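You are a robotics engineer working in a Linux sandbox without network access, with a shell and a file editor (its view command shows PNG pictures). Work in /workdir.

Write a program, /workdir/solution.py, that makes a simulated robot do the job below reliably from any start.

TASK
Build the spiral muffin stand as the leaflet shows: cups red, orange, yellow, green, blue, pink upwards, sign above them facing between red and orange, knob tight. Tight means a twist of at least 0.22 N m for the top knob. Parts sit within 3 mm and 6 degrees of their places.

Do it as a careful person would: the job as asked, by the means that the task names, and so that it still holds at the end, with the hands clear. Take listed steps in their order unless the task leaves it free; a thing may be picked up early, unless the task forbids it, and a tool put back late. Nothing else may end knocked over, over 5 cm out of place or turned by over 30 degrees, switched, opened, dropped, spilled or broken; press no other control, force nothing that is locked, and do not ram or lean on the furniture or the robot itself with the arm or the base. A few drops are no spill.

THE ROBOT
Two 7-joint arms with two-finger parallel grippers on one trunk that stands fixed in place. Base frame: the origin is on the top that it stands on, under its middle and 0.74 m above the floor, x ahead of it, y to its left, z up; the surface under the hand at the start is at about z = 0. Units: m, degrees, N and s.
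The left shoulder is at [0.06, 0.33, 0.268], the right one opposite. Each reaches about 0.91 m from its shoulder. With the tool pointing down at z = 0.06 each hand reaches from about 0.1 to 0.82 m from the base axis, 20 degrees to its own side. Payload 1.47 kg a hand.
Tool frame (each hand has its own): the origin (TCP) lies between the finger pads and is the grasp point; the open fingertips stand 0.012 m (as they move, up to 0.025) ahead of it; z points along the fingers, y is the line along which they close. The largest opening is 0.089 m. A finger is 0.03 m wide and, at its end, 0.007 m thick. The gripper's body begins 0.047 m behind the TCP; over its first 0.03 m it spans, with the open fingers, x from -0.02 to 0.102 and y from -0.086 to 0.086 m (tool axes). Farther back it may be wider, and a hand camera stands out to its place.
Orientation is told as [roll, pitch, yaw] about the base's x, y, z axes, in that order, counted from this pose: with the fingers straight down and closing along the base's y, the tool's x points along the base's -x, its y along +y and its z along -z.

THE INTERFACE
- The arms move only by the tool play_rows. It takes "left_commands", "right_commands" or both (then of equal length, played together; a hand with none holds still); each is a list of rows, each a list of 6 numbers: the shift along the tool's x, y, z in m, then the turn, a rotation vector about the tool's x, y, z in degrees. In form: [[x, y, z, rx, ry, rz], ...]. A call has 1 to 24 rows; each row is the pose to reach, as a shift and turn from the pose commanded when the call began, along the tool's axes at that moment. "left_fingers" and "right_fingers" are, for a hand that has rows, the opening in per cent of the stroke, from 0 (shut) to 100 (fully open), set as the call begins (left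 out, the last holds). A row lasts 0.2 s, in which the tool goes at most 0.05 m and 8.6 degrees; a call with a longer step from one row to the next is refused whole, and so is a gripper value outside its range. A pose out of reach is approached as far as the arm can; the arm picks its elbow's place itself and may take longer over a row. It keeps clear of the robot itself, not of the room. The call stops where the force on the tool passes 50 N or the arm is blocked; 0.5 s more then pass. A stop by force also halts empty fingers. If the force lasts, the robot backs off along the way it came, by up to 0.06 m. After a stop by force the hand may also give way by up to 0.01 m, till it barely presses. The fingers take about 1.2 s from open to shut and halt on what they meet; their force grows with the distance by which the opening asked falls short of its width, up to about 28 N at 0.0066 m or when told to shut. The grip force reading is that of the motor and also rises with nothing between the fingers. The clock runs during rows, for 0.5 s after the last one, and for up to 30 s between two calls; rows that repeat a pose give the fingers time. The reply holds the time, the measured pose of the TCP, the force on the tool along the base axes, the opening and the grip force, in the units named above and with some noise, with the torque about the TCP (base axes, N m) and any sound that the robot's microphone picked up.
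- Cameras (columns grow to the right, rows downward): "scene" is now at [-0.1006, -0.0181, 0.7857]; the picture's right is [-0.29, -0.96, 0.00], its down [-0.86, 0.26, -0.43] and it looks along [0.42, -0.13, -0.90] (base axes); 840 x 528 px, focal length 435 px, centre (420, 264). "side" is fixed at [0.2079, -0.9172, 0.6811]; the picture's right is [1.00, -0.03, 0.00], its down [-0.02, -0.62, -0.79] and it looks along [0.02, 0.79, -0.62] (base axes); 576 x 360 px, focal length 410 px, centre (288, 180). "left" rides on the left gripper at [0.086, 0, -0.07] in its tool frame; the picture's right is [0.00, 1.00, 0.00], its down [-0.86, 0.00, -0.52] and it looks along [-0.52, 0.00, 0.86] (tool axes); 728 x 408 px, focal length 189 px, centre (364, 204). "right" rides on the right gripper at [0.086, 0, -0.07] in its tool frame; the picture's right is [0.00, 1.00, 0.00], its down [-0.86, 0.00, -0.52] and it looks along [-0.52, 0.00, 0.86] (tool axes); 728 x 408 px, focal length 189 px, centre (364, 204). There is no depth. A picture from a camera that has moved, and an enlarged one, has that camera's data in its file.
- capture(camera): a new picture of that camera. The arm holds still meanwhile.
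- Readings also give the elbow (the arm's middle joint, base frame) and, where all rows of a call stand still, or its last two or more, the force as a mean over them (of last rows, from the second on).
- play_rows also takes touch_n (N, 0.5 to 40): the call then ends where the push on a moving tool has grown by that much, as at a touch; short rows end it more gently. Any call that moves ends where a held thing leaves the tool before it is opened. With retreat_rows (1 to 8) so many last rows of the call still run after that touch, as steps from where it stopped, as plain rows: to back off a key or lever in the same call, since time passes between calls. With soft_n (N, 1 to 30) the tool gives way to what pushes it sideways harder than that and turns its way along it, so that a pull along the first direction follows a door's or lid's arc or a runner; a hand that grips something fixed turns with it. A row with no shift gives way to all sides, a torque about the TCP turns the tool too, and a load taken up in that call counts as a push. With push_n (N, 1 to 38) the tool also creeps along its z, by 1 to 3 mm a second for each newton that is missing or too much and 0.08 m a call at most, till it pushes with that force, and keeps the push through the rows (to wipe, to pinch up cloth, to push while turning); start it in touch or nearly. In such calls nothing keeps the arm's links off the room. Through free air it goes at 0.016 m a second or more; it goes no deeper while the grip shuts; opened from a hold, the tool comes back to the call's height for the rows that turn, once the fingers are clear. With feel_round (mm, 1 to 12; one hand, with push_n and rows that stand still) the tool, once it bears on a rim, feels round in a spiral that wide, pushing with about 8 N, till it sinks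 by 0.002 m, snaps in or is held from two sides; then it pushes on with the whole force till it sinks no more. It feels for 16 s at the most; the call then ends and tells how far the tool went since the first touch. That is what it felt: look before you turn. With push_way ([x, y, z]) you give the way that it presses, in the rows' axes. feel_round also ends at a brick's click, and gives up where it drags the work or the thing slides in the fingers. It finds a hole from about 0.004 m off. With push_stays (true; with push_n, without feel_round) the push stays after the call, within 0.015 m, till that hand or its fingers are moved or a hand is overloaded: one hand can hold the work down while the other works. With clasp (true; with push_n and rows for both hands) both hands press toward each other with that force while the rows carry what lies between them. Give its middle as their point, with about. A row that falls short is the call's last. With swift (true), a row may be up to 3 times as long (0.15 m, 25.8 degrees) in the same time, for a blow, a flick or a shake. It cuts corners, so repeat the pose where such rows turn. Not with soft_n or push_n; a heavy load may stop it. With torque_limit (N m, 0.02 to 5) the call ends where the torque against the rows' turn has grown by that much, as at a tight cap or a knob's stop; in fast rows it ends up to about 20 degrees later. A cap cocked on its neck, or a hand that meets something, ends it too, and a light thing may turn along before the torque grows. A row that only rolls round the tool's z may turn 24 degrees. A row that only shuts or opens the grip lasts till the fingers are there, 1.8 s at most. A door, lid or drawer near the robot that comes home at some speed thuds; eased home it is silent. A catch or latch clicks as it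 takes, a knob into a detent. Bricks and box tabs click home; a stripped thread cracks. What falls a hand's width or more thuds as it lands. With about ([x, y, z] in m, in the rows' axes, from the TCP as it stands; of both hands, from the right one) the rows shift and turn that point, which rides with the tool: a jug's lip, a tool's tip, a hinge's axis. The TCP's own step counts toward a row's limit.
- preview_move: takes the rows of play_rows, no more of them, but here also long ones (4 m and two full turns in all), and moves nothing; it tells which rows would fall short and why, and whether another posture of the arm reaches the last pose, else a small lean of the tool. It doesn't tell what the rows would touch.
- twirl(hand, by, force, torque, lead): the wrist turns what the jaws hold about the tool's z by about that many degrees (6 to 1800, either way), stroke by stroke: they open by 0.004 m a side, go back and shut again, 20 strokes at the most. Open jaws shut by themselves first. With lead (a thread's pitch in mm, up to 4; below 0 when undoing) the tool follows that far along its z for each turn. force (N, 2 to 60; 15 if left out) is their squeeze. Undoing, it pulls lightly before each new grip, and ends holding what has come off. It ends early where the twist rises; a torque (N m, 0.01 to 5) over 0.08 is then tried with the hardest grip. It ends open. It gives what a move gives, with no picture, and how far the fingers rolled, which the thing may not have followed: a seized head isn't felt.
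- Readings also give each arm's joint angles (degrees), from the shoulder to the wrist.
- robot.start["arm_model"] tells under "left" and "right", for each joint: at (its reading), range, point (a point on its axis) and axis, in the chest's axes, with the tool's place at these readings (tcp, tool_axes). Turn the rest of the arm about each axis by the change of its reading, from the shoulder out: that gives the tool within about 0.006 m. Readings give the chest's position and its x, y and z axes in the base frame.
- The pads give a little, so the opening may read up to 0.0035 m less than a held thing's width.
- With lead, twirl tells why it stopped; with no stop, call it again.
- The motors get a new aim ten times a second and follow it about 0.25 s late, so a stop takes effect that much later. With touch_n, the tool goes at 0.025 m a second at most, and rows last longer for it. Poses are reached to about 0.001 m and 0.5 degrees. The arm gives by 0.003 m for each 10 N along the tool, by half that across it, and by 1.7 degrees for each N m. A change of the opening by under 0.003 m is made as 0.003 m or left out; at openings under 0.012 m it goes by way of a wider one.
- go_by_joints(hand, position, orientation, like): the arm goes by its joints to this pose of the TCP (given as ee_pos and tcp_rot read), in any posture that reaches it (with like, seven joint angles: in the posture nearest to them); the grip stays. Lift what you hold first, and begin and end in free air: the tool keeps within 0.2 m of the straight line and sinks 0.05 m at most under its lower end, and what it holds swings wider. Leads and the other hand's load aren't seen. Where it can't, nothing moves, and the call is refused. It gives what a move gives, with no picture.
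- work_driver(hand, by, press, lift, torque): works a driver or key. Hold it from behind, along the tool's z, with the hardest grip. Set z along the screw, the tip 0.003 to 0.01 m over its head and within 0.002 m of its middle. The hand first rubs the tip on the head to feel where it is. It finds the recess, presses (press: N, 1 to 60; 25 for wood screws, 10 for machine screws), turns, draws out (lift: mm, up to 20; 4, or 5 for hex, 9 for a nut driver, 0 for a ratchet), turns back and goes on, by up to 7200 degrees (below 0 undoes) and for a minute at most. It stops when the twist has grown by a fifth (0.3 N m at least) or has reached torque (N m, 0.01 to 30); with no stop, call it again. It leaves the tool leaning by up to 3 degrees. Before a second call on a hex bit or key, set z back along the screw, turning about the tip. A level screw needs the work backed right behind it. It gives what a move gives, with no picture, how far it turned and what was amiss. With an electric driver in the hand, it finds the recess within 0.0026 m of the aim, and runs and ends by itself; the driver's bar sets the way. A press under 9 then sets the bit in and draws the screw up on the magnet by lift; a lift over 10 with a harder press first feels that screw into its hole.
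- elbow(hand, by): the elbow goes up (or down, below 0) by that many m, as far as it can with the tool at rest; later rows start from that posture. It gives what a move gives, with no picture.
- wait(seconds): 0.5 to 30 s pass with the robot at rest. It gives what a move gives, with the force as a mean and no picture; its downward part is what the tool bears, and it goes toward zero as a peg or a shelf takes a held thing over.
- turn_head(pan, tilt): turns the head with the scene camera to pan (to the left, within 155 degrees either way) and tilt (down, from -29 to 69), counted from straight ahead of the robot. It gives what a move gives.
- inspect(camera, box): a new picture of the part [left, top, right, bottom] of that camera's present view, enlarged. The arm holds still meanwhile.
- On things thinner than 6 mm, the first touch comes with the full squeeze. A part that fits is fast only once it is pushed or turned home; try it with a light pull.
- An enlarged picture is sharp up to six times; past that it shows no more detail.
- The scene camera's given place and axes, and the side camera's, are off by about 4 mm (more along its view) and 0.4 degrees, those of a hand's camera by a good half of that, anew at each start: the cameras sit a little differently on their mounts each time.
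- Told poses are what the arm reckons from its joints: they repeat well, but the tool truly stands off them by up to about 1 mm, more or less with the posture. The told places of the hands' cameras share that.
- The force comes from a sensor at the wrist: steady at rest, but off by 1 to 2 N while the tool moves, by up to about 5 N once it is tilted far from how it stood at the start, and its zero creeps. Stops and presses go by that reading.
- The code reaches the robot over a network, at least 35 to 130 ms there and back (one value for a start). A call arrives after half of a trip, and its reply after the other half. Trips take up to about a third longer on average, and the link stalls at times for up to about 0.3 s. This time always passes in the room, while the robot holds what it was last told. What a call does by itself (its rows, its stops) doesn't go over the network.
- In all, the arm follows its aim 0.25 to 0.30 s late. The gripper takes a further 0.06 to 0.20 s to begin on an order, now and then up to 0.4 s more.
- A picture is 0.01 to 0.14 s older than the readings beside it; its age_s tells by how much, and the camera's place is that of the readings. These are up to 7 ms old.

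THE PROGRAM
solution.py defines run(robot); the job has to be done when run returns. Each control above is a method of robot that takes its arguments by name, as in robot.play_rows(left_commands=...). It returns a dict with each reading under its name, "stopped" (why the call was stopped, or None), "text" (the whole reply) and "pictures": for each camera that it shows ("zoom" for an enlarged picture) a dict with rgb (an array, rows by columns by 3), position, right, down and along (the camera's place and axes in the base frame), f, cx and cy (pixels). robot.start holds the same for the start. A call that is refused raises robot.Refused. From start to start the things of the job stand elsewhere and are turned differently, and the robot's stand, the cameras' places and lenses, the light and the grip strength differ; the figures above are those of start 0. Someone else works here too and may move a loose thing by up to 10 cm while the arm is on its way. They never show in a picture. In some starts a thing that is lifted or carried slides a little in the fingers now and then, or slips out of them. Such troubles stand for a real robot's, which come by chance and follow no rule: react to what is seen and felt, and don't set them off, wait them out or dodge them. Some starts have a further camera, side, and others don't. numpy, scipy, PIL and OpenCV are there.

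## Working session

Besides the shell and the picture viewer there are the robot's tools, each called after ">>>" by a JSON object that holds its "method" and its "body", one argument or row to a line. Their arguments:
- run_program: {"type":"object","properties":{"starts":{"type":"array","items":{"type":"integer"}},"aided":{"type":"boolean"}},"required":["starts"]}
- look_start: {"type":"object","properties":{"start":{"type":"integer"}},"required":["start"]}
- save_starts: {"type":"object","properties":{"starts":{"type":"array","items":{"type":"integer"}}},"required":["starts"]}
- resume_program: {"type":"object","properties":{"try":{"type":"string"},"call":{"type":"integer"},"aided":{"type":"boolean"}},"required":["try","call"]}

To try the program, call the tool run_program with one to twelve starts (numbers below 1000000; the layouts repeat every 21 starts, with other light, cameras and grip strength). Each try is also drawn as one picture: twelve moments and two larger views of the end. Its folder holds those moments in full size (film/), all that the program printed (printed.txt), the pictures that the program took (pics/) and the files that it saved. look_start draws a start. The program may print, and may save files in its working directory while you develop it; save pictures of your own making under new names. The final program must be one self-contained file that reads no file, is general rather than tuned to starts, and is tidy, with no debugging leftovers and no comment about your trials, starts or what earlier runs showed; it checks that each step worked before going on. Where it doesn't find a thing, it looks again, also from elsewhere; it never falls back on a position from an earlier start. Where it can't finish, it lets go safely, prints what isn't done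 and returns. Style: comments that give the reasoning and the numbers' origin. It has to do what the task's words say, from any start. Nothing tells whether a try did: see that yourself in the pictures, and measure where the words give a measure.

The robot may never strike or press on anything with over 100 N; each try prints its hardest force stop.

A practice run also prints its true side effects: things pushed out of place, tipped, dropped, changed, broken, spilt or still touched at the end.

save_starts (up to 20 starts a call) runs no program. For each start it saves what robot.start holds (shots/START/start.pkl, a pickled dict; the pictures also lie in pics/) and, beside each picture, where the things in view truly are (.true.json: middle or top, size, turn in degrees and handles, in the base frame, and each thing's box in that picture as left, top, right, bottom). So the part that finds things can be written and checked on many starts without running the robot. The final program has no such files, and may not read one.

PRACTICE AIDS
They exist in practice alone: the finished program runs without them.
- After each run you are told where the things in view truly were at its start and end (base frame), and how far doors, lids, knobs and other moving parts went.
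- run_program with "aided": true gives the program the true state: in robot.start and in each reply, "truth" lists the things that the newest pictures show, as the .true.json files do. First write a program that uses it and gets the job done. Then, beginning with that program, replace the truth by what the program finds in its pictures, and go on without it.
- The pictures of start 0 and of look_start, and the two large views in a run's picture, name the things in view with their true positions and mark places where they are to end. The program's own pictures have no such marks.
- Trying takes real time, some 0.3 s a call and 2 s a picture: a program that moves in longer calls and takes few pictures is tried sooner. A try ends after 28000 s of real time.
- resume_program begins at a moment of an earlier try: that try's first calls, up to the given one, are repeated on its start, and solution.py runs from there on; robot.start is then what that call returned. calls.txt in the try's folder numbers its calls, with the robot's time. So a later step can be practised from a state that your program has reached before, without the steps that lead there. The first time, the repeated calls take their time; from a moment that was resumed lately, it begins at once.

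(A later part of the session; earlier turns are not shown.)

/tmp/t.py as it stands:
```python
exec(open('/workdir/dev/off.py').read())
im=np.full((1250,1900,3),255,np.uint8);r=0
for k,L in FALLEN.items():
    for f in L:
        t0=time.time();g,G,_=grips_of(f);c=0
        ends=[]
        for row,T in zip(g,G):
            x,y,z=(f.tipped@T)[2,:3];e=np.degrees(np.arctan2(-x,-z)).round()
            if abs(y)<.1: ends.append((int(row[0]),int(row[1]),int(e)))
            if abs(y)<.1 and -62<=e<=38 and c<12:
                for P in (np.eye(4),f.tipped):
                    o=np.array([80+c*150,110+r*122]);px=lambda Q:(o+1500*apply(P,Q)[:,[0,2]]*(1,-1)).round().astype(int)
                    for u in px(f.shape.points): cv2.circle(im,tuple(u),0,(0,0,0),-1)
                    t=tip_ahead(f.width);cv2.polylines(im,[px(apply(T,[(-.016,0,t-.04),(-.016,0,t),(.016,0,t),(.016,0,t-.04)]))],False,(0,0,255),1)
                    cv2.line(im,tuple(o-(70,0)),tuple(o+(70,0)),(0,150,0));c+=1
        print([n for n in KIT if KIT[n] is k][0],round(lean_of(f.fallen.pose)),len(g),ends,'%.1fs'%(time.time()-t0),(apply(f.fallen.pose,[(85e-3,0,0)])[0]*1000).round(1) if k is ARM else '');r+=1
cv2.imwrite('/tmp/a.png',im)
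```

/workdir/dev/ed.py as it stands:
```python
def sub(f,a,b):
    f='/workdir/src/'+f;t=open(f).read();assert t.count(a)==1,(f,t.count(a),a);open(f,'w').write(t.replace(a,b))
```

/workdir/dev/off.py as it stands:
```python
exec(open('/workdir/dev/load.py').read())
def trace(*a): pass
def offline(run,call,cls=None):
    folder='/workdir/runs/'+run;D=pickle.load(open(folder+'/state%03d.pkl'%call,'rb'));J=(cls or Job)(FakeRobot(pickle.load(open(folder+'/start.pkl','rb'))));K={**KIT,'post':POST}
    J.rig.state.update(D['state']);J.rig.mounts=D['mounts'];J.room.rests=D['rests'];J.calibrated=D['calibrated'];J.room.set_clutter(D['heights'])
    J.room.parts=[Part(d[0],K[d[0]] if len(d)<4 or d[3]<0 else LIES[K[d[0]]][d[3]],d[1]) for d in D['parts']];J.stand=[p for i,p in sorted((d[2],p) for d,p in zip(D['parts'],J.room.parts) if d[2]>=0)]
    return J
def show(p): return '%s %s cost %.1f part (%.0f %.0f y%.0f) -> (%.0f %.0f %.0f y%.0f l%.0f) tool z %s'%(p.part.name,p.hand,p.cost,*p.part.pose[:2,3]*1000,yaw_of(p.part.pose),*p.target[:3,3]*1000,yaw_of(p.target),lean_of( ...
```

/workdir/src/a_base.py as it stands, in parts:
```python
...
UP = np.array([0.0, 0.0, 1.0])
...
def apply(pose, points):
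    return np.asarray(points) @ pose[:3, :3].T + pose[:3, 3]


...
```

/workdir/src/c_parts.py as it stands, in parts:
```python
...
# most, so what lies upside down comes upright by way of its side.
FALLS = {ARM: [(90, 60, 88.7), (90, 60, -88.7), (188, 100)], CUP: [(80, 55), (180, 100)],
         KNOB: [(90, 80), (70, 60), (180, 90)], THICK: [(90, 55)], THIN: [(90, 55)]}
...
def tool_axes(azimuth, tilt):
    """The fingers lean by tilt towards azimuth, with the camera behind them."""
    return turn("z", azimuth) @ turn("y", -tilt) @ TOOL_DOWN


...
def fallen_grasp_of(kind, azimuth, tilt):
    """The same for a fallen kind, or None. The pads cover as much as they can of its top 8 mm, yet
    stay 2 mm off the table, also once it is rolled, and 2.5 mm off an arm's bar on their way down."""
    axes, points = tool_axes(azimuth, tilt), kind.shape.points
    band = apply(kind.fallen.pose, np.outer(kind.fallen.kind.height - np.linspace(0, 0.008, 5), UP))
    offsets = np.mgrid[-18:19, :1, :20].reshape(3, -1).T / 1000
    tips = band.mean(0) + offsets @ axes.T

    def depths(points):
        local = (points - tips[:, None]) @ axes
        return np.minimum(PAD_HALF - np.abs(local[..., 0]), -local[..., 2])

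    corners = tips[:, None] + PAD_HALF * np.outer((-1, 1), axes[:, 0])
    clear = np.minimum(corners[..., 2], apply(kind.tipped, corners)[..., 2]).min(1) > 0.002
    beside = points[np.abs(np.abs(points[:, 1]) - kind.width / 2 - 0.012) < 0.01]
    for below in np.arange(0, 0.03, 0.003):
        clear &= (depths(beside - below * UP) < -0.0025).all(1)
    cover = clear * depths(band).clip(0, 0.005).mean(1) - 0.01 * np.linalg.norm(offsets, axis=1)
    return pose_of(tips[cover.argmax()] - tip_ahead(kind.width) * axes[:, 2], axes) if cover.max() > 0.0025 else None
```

View /tmp/a.png

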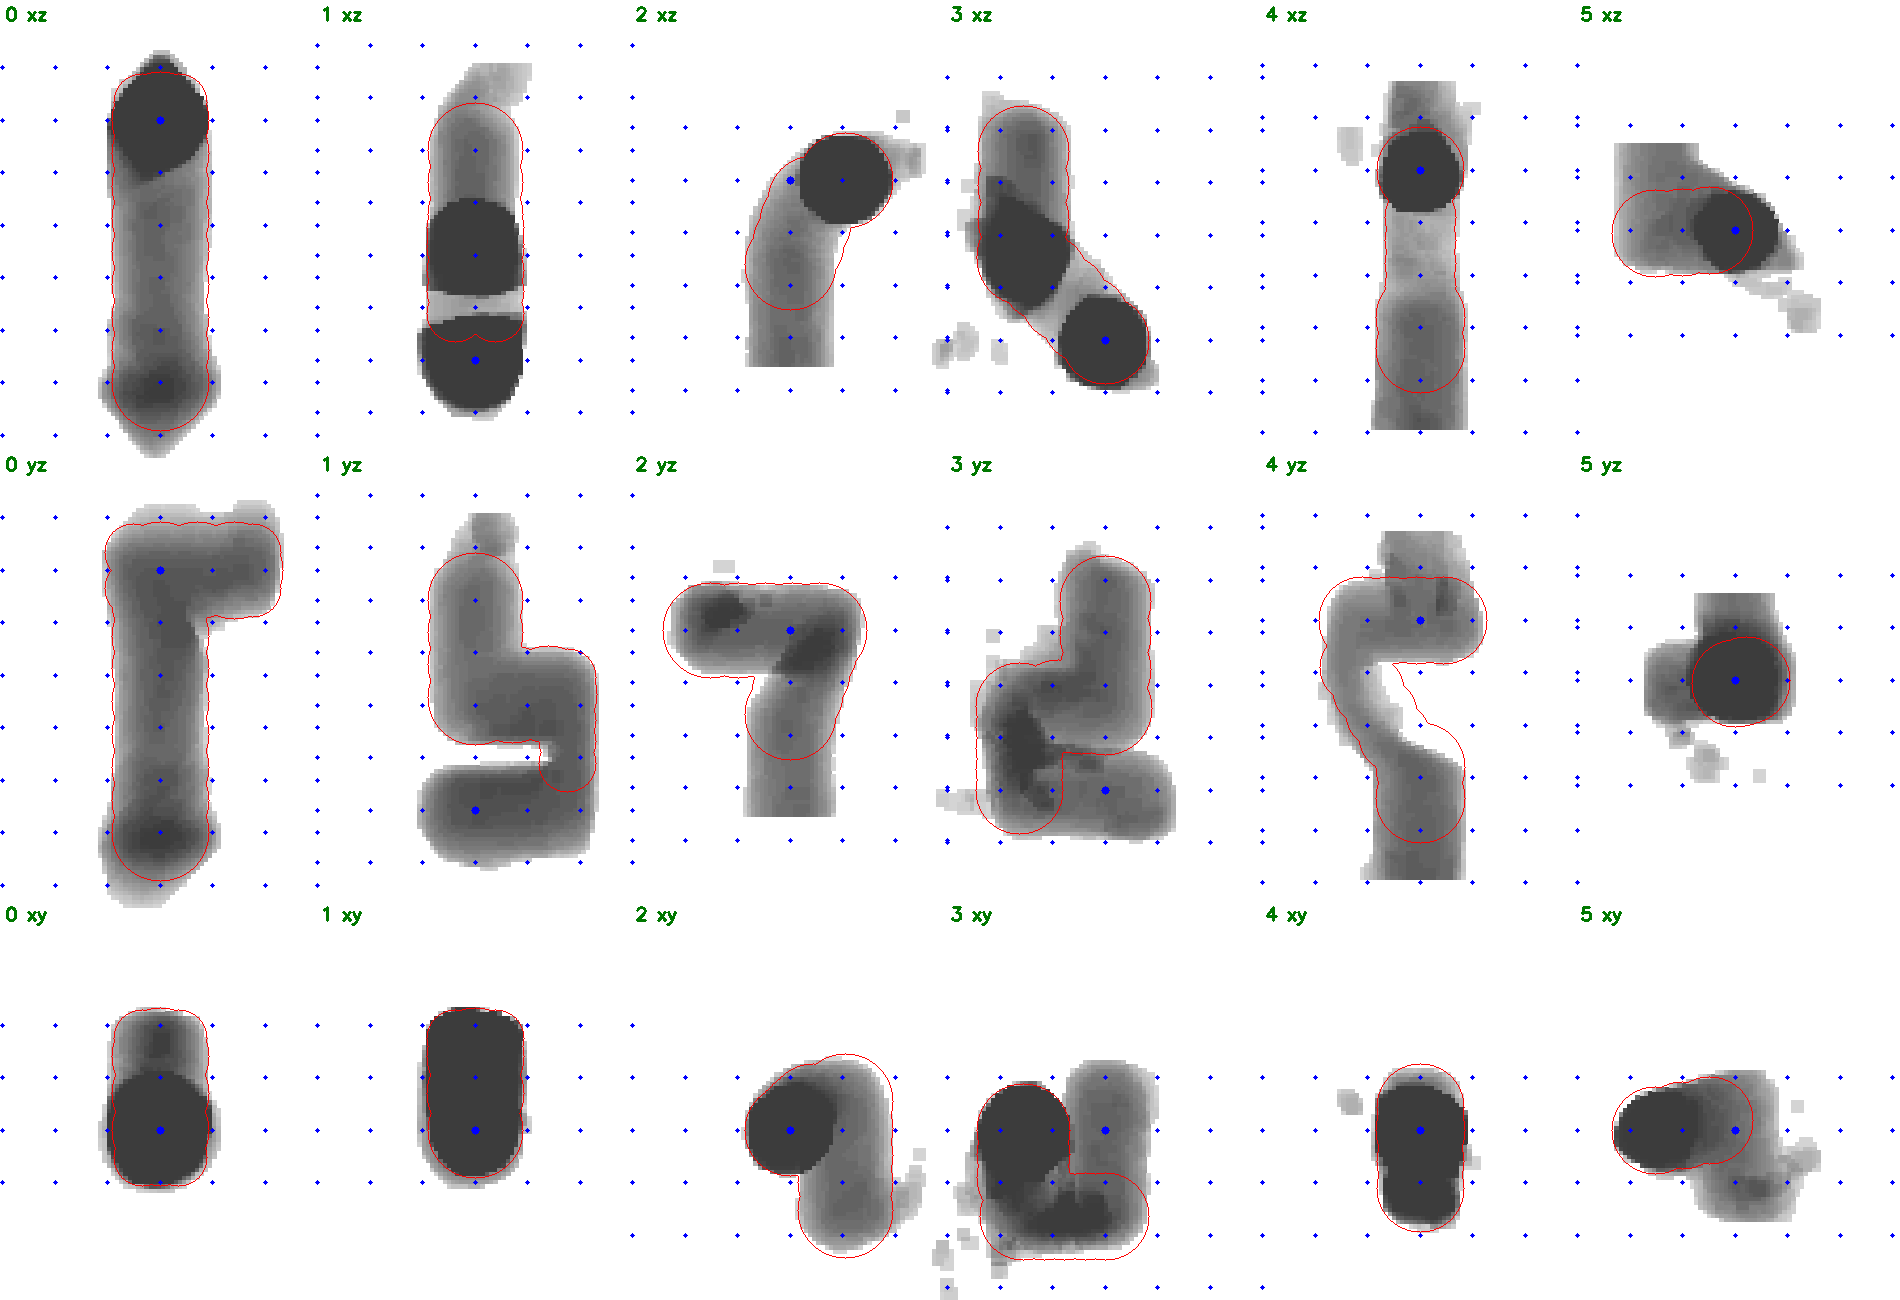

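```bash
cd /workdir; cat > /tmp/e.py <<'EOF'
exec(open('/workdir/dev/ed.py').read())
sub('c_parts.py','(90, 60, 88.7), (90, 60, -88.7)','(90, 60, 91.3), (90, 60, -91.3)')
sub('c_parts.py','''    axes, points = tool_axes(azimuth, tilt), kind.shape.points
    band = apply(kind.fallen.pose, np.outer(kind.fallen.kind.height - np.linspace(0, 0.008, 5), UP))
''','''    axes, points, own = tool_axes(azimuth, tilt), kind.shape.points, kind.fallen.kind
    band = apply(kind.fallen.pose, np.outer(np.linspace(max(own.floor, own.height - 0.014), own.height, 8), UP))
''')
sub('c_parts.py','of its top 8 mm, yet','of its upper part, yet')
sub('c_parts.py','if cover.max() > 0.0025 else None','if cover.max() > 0.0018 else None')
EOF
python /tmp/e.py; sed -i 's/if abs(y)<.1: ends.append/if abs(y)<.1 and -62<=e<=38: ends.append/' /tmp/t.py; python /tmp/t.py
```

```text
arm 90 17 [(180, -62, -2), (180, -52, 8), (180, -22, 38), (0, -2, -62), (0, 8, -52), (0, 18, -42), (0, 28, -32)] 0.4s [13. 85. 13.]
arm 90 17 [(180, -62, -2), (180, -52, 8), (180, -22, 38), (0, -2, -62), (0, 8, -52), (0, 18, -42), (0, 28, -32)] 0.4s [ 13. -85.  13.]
arm 172 15 [] 0.0s [-86.    0.   16.2]
red cup 80 22 [(180, -62, -7), (180, -52, 3), (180, -42, 13), (180, -32, 23), (180, -22, 33), (0, -2, -57), (0, 8, -47), (0, 18, -37), (0, 28, -27), (0, 38, -17)] 0.0s 
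red cup 180 264 [(180, -62, 38), (0, 38, -62)] 0.0s 
knob 90 22 [(180, -62, 18), (180, -52, 28), (180, -42, 38), (0, 18, -62), (0, 28, -52), (0, 38, -42)] 0.0s 
knob 70 22 [(180, -62, -2), (180, -52, 8), (180, -42, 18), (180, -32, 28), (180, -22, 38), (0, -2, -62), (0, 8, -52), (0, 18, -42), (0, 28, -32), (0, 38, -22)] 0.0s 
knob 180 264 [(180, -62, 28), (180, -52, 38), (0, 28, -62), (0, 38, -52)] 0.0s 
thick collar 90 22 [(180, -62, -7), (180, -52, 3), (180, -42, 13), (180, -32, 23), (180, -22, 33), (0, -2, -57), (0, 8, -47), (0, 18, -37), (0, 28, -27), (0, 38, -17)] 0.0s 
thin collar 90 22 [(180, -62, -7), (180, -52, 3), (180, -42, 13), (180, -32, 23), (180, -22, 33), (0, -2, -57), (0, 8, -47), (0, 18, -37), (0, 28, -27), (0, 38, -17)] 0.0s 
```

View /tmp/a.png

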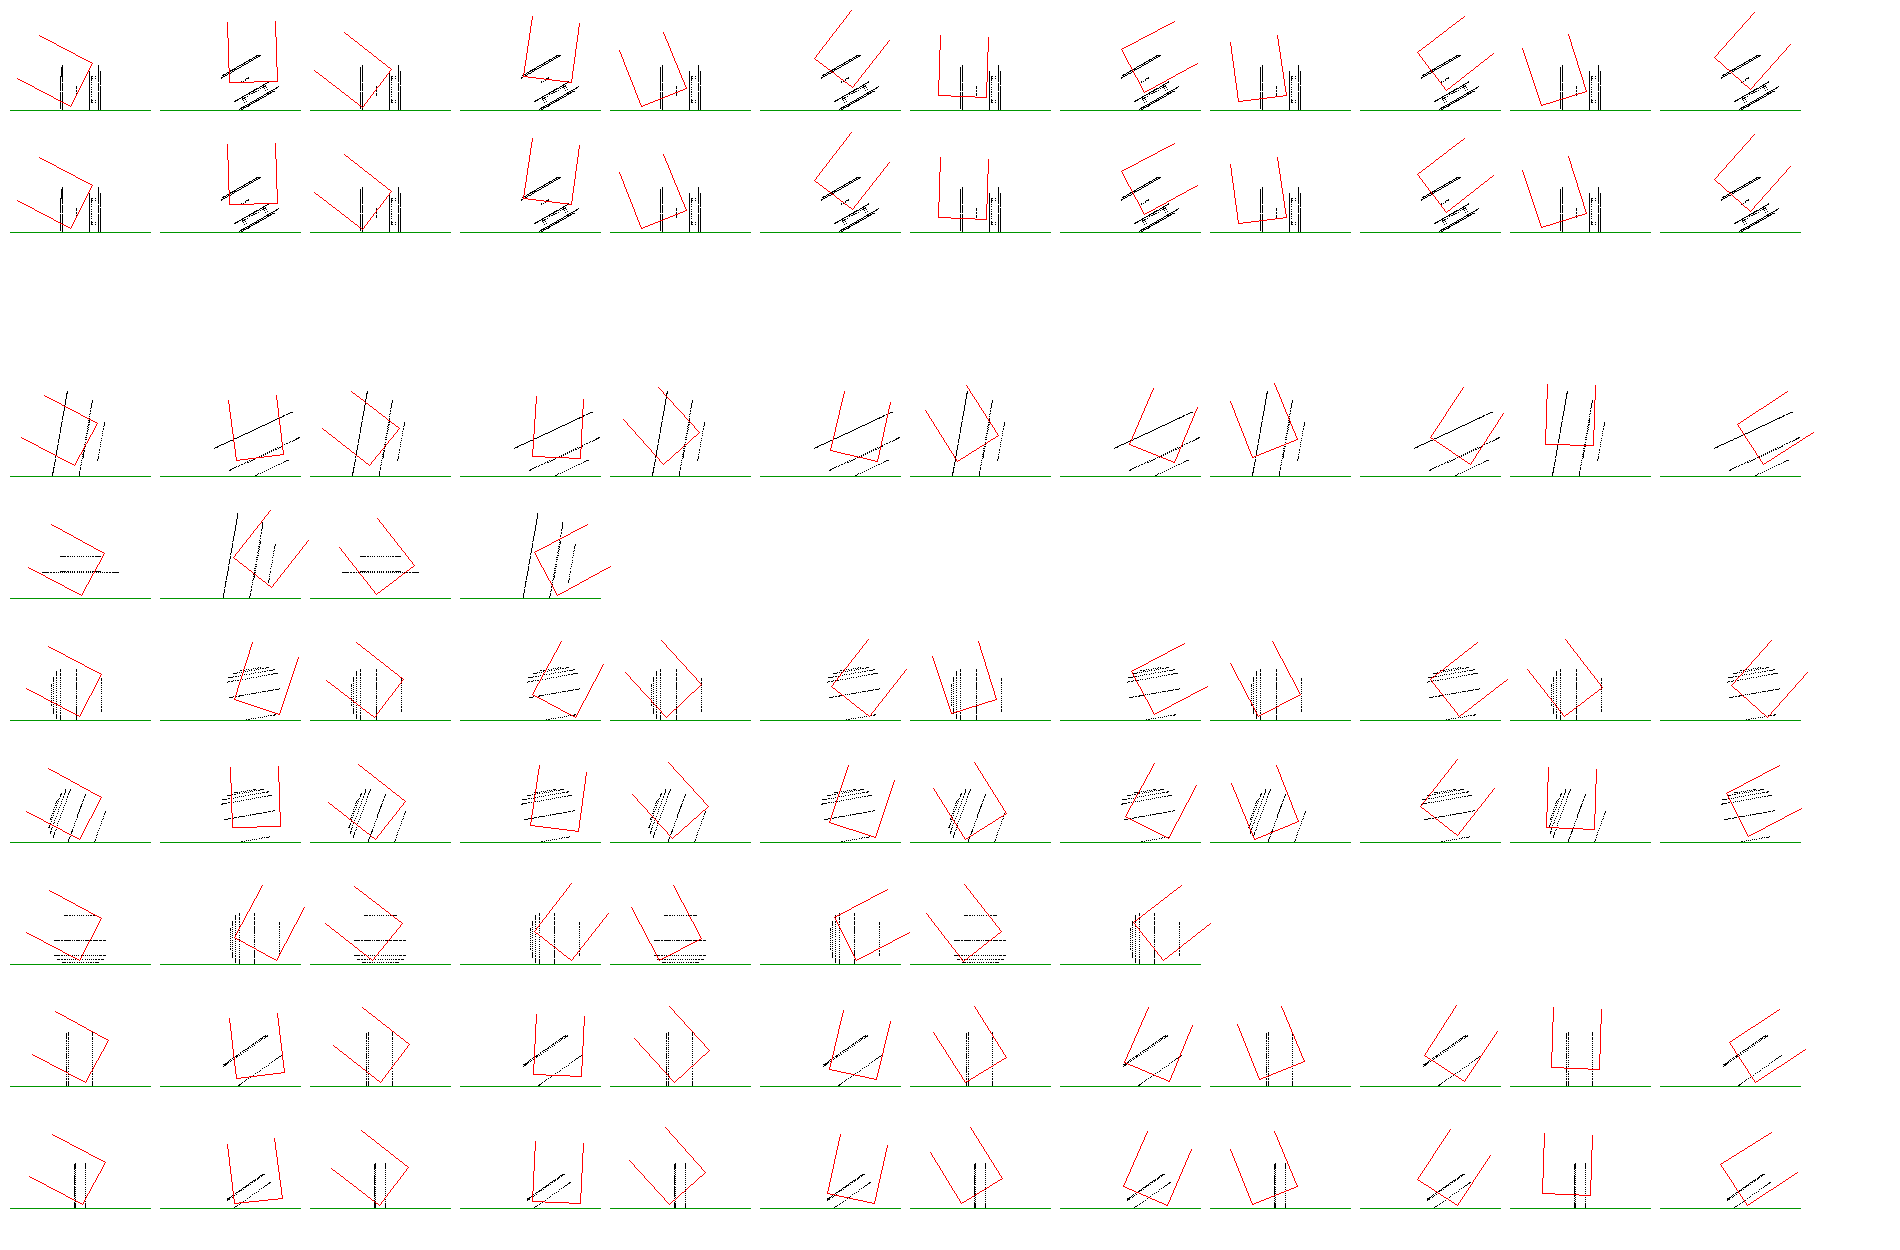

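```bash
cd /workdir; ls; wc -l src/*.py dev/*.py; cat build.py
```

```text
build.py
dev
mont.py
pics
runs
shots
solution.py
src
start0
    91 src/a_base.py
    94 src/b_shape.py
   199 src/c_parts.py
   124 src/d_arm.py
   233 src/e_room.py
   124 src/f_view.py
   185 src/f_yfind.py
   103 src/g_rig.py
   203 src/h_eyes.py
   259 src/i_plan.py
   355 src/j_job.py
    29 dev/a2.py
    14 dev/a3.py
     9 dev/a4.py
    23 dev/c1.py
    13 dev/c2.py
    16 dev/c3.py
    17 dev/c4.py
     9 dev/caps.py
    14 dev/data.py
    50 dev/dims.py
    22 dev/dims2.py
    12 dev/dims_head.py
    30 dev/dims_tail.py
    24 dev/e1.py
    31 dev/e2.py
    25 dev/e3.py
    22 dev/e4.py
    28 dev/e5.py
    26 dev/e6.py
    25 dev/e7.py
    26 dev/e8.py
    43 dev/e9.py
     2 dev/ed.py
     9 dev/fits.py
    13 dev/h1.py
    86 dev/hooks.py
    18 dev/kin0.py
    52 dev/kin1.py
    26 dev/lay.py
    79 dev/lib0.py
    31 dev/load.py
     8 dev/off.py
    39 dev/ov.py
    15 dev/ov2.py
    18 dev/ov3.py
    48 dev/p1.py
    13 dev/p2.py
    11 dev/p3.py
    16 dev/rect.py
     9 dev/showshots.py
    10 dev/t1.py
    20 dev/t10.py
    19 dev/t11.py
    44 dev/t2.py
    31 dev/t3.py
    30 dev/t4.py
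    13 dev/t5.py
    19 dev/t6.py
    33 dev/t7.py
    13 dev/t8.py
    17 dev/t9.py
     3 dev/tags.py
    46 dev/vis0.py
     8 dev/x1.py
    16 dev/x2.py
  3293 total
import sys,glob,re
text=''.join(open(f).read() for f in sorted(glob.glob('/workdir/src/*.py')))
if sys.argv[1:2]==['final']:
    text=''.join(l for l in text.splitlines(True) if not re.match(r'\s*trace(_\w+)?\(',l))
else:
    text+=open('/workdir/dev/hooks.py').read()+''.join(open(f).read() for f in sys.argv[2:])
compile(text,'solution.py','exec');open('/workdir/solution.py','w').write(text);print(text.count('\n'),'lines')
```

```bash
cd /workdir; cat src/a_base.py src/b_shape.py src/c_parts.py
```

```text
import contextlib
import copy
import functools
import itertools
from dataclasses import dataclass

import cv2
import numpy as np
from scipy import ndimage
from scipy.spatial import ConvexHull
from scipy.spatial.transform import Rotation

# ---------------------------------------------------------------------------------------------
# Poses: 4 x 4 matrices in metres; angles are degrees unless a name or docstring says otherwise.
# ---------------------------------------------------------------------------------------------
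HANDS = ("left", "right")
OTHER = {"left": "right", "right": "left"}
TOOL_DOWN = np.diag([-1.0, 1.0, -1.0])  # the tool's axes at roll = pitch = yaw = 0
UP = np.array([0.0, 0.0, 1.0])


def pose_of(position=(0, 0, 0), axes=np.eye(3)):
    pose = np.eye(4)
    pose[:3, :3], pose[:3, 3] = axes, position
    return pose


def turn(axis, angle):
    return Rotation.from_euler(axis, angle, degrees=True).as_matrix()


def upright(x, y, z, yaw):
    return pose_of((x, y, z), turn("z", yaw))


def nudge(change):
    """The pose for a shift (first three numbers) and a rotation vector (last three)."""
    return pose_of(change[:3], Rotation.from_rotvec(change[3:6], degrees=True).as_matrix())


def change_of(pose):
    return np.r_[pose[:3, 3], Rotation.from_matrix(pose[:3, :3]).as_rotvec(degrees=True)]


def shifted(pose, shift):
    return pose_of(pose[:3, 3] + shift, pose[:3, :3])


def inverse(pose):
    return pose_of(-pose[:3, 3] @ pose[:3, :3], pose[:3, :3].T)


def apply(pose, points):
    return np.asarray(points) @ pose[:3, :3].T + pose[:3, 3]


def yaw_of(pose):
    return np.degrees(np.arctan2(pose[1, 0] - pose[0, 1], pose[0, 0] + pose[1, 1]))


def lean_of(pose):
    return np.degrees(np.arccos(np.clip(pose[2, 2], -1, 1)))


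def wrap(angle, period=360.0):
    return (angle + period / 2) % period - period / 2


def heading(angle):
    angle = np.radians(angle)
    return np.stack([np.cos(angle), np.sin(angle), np.zeros_like(angle)], -1)


def unit(vectors):
    return vectors / np.maximum(np.linalg.norm(vectors, axis=-1, keepdims=True), 1e-12)


def distance(a, b):
    """How far two poses are shifted and turned against each other."""
    return np.linalg.norm(change_of(inverse(a) @ b).reshape(2, 3), axis=1)


def alike(a, b, within):
    """Whether poses differ by less than this in place, and in their axes at 0.1 m from it."""
    return np.abs((a - b) * (0.1, 0.1, 0.1, 1)).max((-2, -1)) < within


def apart(a, b):
    """The level distance between two poses."""
    return np.linalg.norm(a[:2, 3] - b[:2, 3])


# ---------------------------------------------------------------------------------------------
# Shapes: the edges that a camera can see of a thing, and the convex solids that hide them.
# ---------------------------------------------------------------------------------------------
class Shape:
    """A thing in its own frame, built from convex solids. Sizes are given in millimetres."""

    def __init__(self, spacing=1.5):
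        self.spacing = spacing
        self.points, self.tangents = np.empty((0, 3)), np.empty((0, 3))
        self.planes, self.firsts = np.empty((0, 4)), []  # all solids' faces, and each solid's first
        self.cones, self.rounded = [], np.empty(0, bool)

    def _add_edge(self, points, tangents, rounded=False):
        self.points, self.rounded = np.r_[self.points, points / 1000], np.r_[self.rounded, np.full(len(points), rounded)]
        self.tangents = np.r_[self.tangents, unit(tangents)]

    def _add_solid(self, corners):
        planes = np.unique(ConvexHull(corners / 1000).equations.round(7), axis=0)
        planes[:, 3] += 0.00012  # a little smaller, so that a solid does not hide its own edges
        self.firsts.append(len(self.planes))
        self.planes = np.r_[self.planes, planes]

    def line(self, a, b):
        count = int(np.linalg.norm(b - a) / self.spacing)
        share = (np.arange(count)[:, None] + 0.5) / max(count, 1)
        self._add_edge(a + share * (b - a), np.tile(b - a, (count, 1)))
        return self

    def outline(self, corners):
        for a, b in zip(corners, np.roll(corners, 1, 0)):
            self.line(a, b)
        return self

    def circle(self, radius, z, x=0.0, rounded=False):
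        angles = np.linspace(0, 360, int(2 * np.pi * radius / self.spacing), endpoint=False)
        self._add_edge(heading(angles) * radius + (x, 0, z), heading(angles + 90), rounded)
        return self

    def turned(self, profile, x=0.0, dome=np.inf):
        """A convex solid of revolution from its (radius, height) corners, lowest first. Corners
        higher than dome are rounded: they show only as part of the outline."""
        ring = heading(np.arange(0, 360, 15.0))
        self._add_solid(np.concatenate([ring * radius + (x, 0, z) for radius, z in profile]))
        for radius, z in profile:
            self.circle(radius, z, x, z > dome)
        self.cones += [np.r_[x, low, high] / 1000 for low, high in zip(profile, profile[1:])]
        return self

    def prism(self, low, high):
        self._add_solid(np.r_[low, high])
        for a, b in zip(low, high):
            self.line(a, b)
        return self.outline(low).outline(high)

    def box(self, xs, ys, zs):
        plan = [(xs[0], ys[0]), (xs[1], ys[0]), (xs[1], ys[1]), (xs[0], ys[1])]
        return self.prism(*(np.c_[plan, np.full(4, float(z))] for z in zs))

    def hides(self, points, eye):
        """Which points lie behind or inside this thing, seen from the eye (own frame)."""
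        start = self.planes[:, :3] @ points.T + self.planes[:, 3:]
        slope = (self.planes @ np.r_[eye, 1])[:, None] - start
        crossing = -start / np.where(np.abs(slope) < 1e-12, 1e-12, slope)
        enters = np.maximum.reduceat(np.where(slope < 0, crossing, 0), self.firsts)
        leaves = np.minimum.reduceat(np.where(slope >= 0, crossing, 1), self.firsts)
        return (enters.clip(0) < leaves.clip(None, 1)).any(0)

    def edges(self, eye):
        """Points and directions of the edges and round flanks that the eye sees (own frame)."""
        soft, shown = self.points[self.rounded], ~self.rounded
        if len(soft):
            shown[self.rounded] = ~self.hides(soft + 0.005 * unit(soft - eye), eye)
        points, tangents = [self.points[shown]], [self.tangents[shown]]
        for x, r0, z0, r1, z1 in self.cones:
            count = int(1000 * np.hypot(r1 - r0, z1 - z0) / self.spacing)
            reach = max(np.hypot(eye[0] - x, eye[1]), 1e-9)
            # The sight line grazes a cone where its radius, carried on to the eye's height,
            # is the eye's distance from the axis times the cosine of the angle between them.
            cosine = (r0 + (r1 - r0) * (eye[2] - z0) / (z1 - z0)) / reach
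            for side in (-1, 1) if count and abs(cosine) < 1 else ():
                out = heading(np.degrees(np.arctan2(eye[1], eye[0] - x) + side * np.arccos(cosine)))
                a, b = out * r0 + (x, 0, z0), out * r1 + (x, 0, z1)
                points.append(a + (np.arange(count)[:, None] + 0.5) / count * (b - a))
                tangents.append(np.tile(unit(b - a), (count, 1)))
        points, tangents = np.concatenate(points), np.concatenate(tangents)
        seen = ~self.hides(points, eye)
        return points[seen], tangents[seen]


def hexagon(across_flats, z, yaw=0.0):
    """Corners of a hexagon with a flat facing along yaw."""
    return heading(np.arange(30, 390, 60.0) + yaw) * across_flats / np.sqrt(3) + (0, 0, z)



# ---------------------------------------------------------------------------------------------
# The kit. Sizes were measured in enlarged pictures of the parts and between the fingers. A
# part's frame lies in the middle of its underside, with x along an arm or out of the sign's face.
# ---------------------------------------------------------------------------------------------
POST_FLATS, HOLE_FLATS = 14.0, 14.4  # mm across the flats: 0.2 mm and 3 degrees of play
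POST_SHOULDER, POST_TIP = 0.223, 0.243  # where the full hexagon ends, and the stud on top of it
FOOT_TOP = 0.022
PEG_OUT, PEG_SEAT = 0.085, 0.0065  # a cup's place on its arm
COLOURS = ("red", "orange", "yellow", "green", "blue", "pink")


@dataclass(eq=False)
class Kind:
    shape: Shape
    bulk: list  # upright cylinders that enclose it: x, y, radius, height in mm
    height: float  # of the piece that the fingers hold
    width: float = 0.0  # between the fingers
    floor: float = 0.002  # the fingers stay this far over its underside
    period: float = 0.0  # the turn after which it looks the same; 0 if it is round
    middle: float = 0.0  # x of the middle between the fingers
    fallen: "Part" = None  # for a kind that has fallen over: the upright kind, as it lies in this frame
    tipped: np.ndarray = None  # and this frame's pose on the table from which it drops back


def ring_shape(radius, height, chamfer, hole_yaw=0.0):
    profile = [(radius, chamfer), (radius, height - chamfer), (radius - chamfer, height)]
    return Shape().turned(profile).outline(hexagon(HOLE_FLATS, height, hole_yaw))


def post_shape():
    shape = Shape().prism(hexagon(POST_FLATS, 22), hexagon(POST_FLATS, 223))
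    shape.prism(hexagon(POST_FLATS, 223), hexagon(8.8, 229.3))
    return shape.turned([(4, 229.3), (4, 240), (3, 243)])


POST = Kind(post_shape(), [(0, 0, 8.1, 243)], POST_TIP, period=60)
FOOT = Kind(Shape(6).turned([(82, 0), (82, 13)]),
            [(0, 0, 82, 15), (0, 0, 65, 19), (0, 0, 40, 22)], FOOT_TOP)
THICK = Kind(ring_shape(18, 18, 0.9), [(0, 0, 18, 18)], 0.018, 0.036, period=60)
THIN = Kind(ring_shape(15, 8, 0.6), [(0, 0, 15, 8)], 0.008, 0.030, period=60)
ARM = Kind(ring_shape(14.9, 26, 1).box((12, 75), (-8, 8), (0, 5.8))
           .turned([(13, 0), (13, 7)], 85).turned([(3.8, 7), (2.9, 16)], 85),
           [(0, 0, 15, 26), (85, 0, 13, 7), (85, 0, 4, 16)] + [(x, 0, 9, 6) for x in range(20, 75, 12)],
           0.026, 0.030, floor=0.009, period=360)  # held above its bar, so from any side
ARM_END = Kind(ARM.shape, ARM.bulk, 0.007, 0.026, floor=0.0015, period=360, middle=PEG_OUT)  # held by its disc
SIGN = Kind(ring_shape(14.9, 26, 1, 30).box((14.5, 17.5), (-38, 38), (0, 26)),
            [(0, 0, 15, 26)] + [(16, y, 5, 26) for y in range(-36, 37, 12)],
            0.026, 0.0325, floor=0.009, period=360, middle=0.00125)
CUP = Kind(Shape().turned([(13, 0), (13, 10)]).turned([(25.5, 10.5), (28.7, 28)]).circle(27.3, 28),
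           [(0, 0, 29, 28)], 0.028, 0.0575, floor=0.010)
KNOB = Kind(Shape().turned([(11, 0), (11, 16.5)])
            .turned([(17, 16.5), (17, 27), (15.5, 29.7), (12, 31.8), (7, 32.8)], dome=26),
            [(0, 0, 17, 33)], 0.0275, 0.034, floor=0.007)
TIN = Kind(Shape(6).turned([(99, 0), (99, 86)]), [(0, 0, 103, 92), (0, 0, 16, 115)], 0.086)
KIT = {"foot": FOOT, "thick collar": THICK, "arm": ARM, "sign": SIGN, "thin collar": THIN, "knob": KNOB,
       **{colour + " cup": CUP for colour in COLOURS}, "red tin": TIN, "green tin": TIN}


@dataclass(eq=False)
class Part:
    name: str
    kind: Kind
    pose: np.ndarray

    def solids(self):
        """Its bulk as the planner's solids (see gap_to)."""
        bulk = np.array(self.kind.bulk) / 1000
        middles = apply(self.pose, bulk * (1, 1, 0, 0.5) @ np.eye(4)[:, [0, 1, 3]])
        radius, half, cosine, sine = bulk[:, 2], bulk[:, 3] / 2, abs(self.pose[2, 2]), np.hypot(*self.pose[:2, 2])
        return np.c_[middles, np.minimum(radius + half * sine, np.hypot(radius, half)), half * cosine + radius * sine, 0 * half]


class Group:
    """Parts that stand firmly together, as one shape in the given frame."""

    def __init__(self, parts, frame):
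        self.members = [(part.kind.shape, inverse(frame) @ part.pose) for part in parts]
        self.points = np.concatenate([apply(pose, shape.points) for shape, pose in self.members])

    def hides(self, points, eye):
        return np.any([shape.hides(apply(inverse(pose), points), apply(inverse(pose), eye)) for shape, pose in self.members], 0)

    def edges(self, eye):
        found = []
        for shape, pose in self.members:
            points, tangents = shape.edges(apply(inverse(pose), eye))
            edges = np.c_[apply(pose, points), tangents @ pose[:3, :3].T]
            for other, place in self.members:
                if place is not pose:
                    edges = edges[~other.hides(apply(inverse(place), edges[:, :3]), apply(inverse(place), eye))]
            found.append(edges)
        return np.hsplit(np.concatenate(found), 2)


def fallen_kind(kind, lean, roll, spin=0.0):
    """A kind as it lies after a fall: spun about its own axis, then leaning by lean about y. Held
    along y, rolled back by roll and let go on the table, it drops upright or onto its side."""
    def grounded(shape, pose):
        return shifted(pose, -apply(pose, shape.points)[:, 2].min() * UP)

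    axes = turn("y", -lean) @ turn("z", spin)
    part = Part("", kind, grounded(kind.shape, pose_of(-axes[:, 2] * kind.height / 2, axes)))
    shape, bulk = Group([part], np.eye(4)), [(x, y, r, z + half) for x, y, z, r, half, _ in 1000 * part.solids()]
    return Kind(shape, bulk, shape.points[:, 2].max(), kind.width, period=0 if lean == 180 else 360,
                fallen=part, tipped=grounded(shape, pose_of(axes=turn("y", roll))))


# The ways in which each kind can lie, from its shape. The wrist allows a roll of 100 degrees at
# most, so what lies upside down comes upright by way of its side.
FALLS = {ARM: [(90, 60, 91.3), (90, 60, -91.3), (188, 100)], CUP: [(80, 55), (180, 100)],
         KNOB: [(90, 80), (70, 60), (180, 90)], THICK: [(90, 55)], THIN: [(90, 55)]}
FALLEN = {kind: [fallen_kind(kind, *fall) for fall in falls] for kind, falls in FALLS.items()}


# ---------------------------------------------------------------------------------------------
# The gripper, in its tool frame, from the robot's data and from side views.
# ---------------------------------------------------------------------------------------------
STROKE = 0.0887
PAD_HALF = 0.016
TILTS = (-62, 38)  # the hand leans so far over the table: any further, and its block or its camera would touch


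def tip_ahead(opening):
    """How far the fingertips stand ahead of the TCP: they swing on 55 mm links as they shut."""
    return np.sqrt(0.055 ** 2 - (0.0355 - (STROKE - opening) / 2) ** 2) - 0.030


@functools.cache
def hand_boxes(opening):
    """The hand as boxes (x, y and z ranges in mm): body, block, camera, strut, plug, flange, fingers."""
    boxes = [((-20, 29), (-50, 50), (-80, -48)), ((-37, 37), (-50, 50), (-152, -80)),
             ((-56, -32), (-16, 16), (-120, -83)), ((72, 108), (-13, 13), (-100, -66)),
             ((37, 80), (-8, 8), (-130, -95)), ((-15, 15), (-55, 55), (-175, -152)), ((-38, 38), (-38, 38), (-240, -152))]
    pad, tip = 500 * opening, 1000 * tip_ahead(opening)
    for thick, back, front in ((7, 9, 0), (14, 36, 9), (34, 60, 36), (44, 110, 60)):
        for side in (-1, 1):
            boxes.append(((-16, 16), sorted((side * pad, side * (pad + thick))), (tip - back, tip - front)))
    return boxes


@functools.cache
def hand_shape(opening):
    """What of the hand can stand in its own camera's view: the body and the fingers."""
    shape, boxes = Shape(50), hand_boxes(opening)
    for box in boxes[:1] + boxes[-8:]:
        shape.box(*box)
    return shape


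@functools.cache
def hand_balls(opening):
    """The hand as balls (x, y, z, radius) that fill its boxes and bulge a little towards the edges."""
    balls = []
    for box in np.array(hand_boxes(opening)):
        radius = np.diff(box).min() / 2
        steps = [np.linspace(low + radius, high - radius, int(np.ceil((high - low) / radius / 1.4 - 0.5)))
                 for low, high in box]
        balls += [(*centre, radius + min(0.2 * radius, 3)) for centre in itertools.product(*steps)]
    return np.array(balls) / 1000


def tool_axes(azimuth, tilt):
    """The fingers lean by tilt towards azimuth, with the camera behind them."""
    return turn("z", azimuth) @ turn("y", -tilt) @ TOOL_DOWN


def grasp_of(kind, azimuth, tilt):
    """The tool's pose in a part's frame. The part's top meets the pads' middle line, as deep as
    its floor allows; where that is less than 4 mm, it lies nearer to the pads' lower corner."""
    axes = tool_axes(azimuth, tilt)
    sine, cosine = np.sin(np.radians(tilt)), np.cos(np.radians(tilt))
    depth = (kind.height - kind.floor - PAD_HALF * abs(sine)) / cosine
    aside = (0.004 - depth) * cosine / sine if depth < 0.004 else 0.0
    held = (aside, 0, tip_ahead(kind.width) - max(depth, 0.004))
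    return pose_of((kind.middle, 0, kind.height) - axes @ held, axes)


@functools.cache
def fallen_grasp_of(kind, azimuth, tilt):
    """The same for a fallen kind, or None. The pads cover as much as they can of its upper part, yet
    stay 2 mm off the table, also once it is rolled, and 2.5 mm off an arm's bar on their way down."""
    axes, points, own = tool_axes(azimuth, tilt), kind.shape.points, kind.fallen.kind
    band = apply(kind.fallen.pose, np.outer(np.linspace(max(own.floor, own.height - 0.014), own.height, 8), UP))
    offsets = np.mgrid[-18:19, :1, :20].reshape(3, -1).T / 1000
    tips = band.mean(0) + offsets @ axes.T

    def depths(points):
        local = (points - tips[:, None]) @ axes
        return np.minimum(PAD_HALF - np.abs(local[..., 0]), -local[..., 2])

    corners = tips[:, None] + PAD_HALF * np.outer((-1, 1), axes[:, 0])
    clear = np.minimum(corners[..., 2], apply(kind.tipped, corners)[..., 2]).min(1) > 0.002
    beside = points[np.abs(np.abs(points[:, 1]) - kind.width / 2 - 0.012) < 0.01]
    for below in np.arange(0, 0.03, 0.003):
        clear &= (depths(beside - below * UP) < -0.0025).all(1)
    cover = clear * depths(band).clip(0, 0.005).mean(1) - 0.01 * np.linalg.norm(offsets, axis=1)
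    return pose_of(tips[cover.argmax()] - tip_ahead(kind.width) * axes[:, 2], axes) if cover.max() > 0.0018 else None
```

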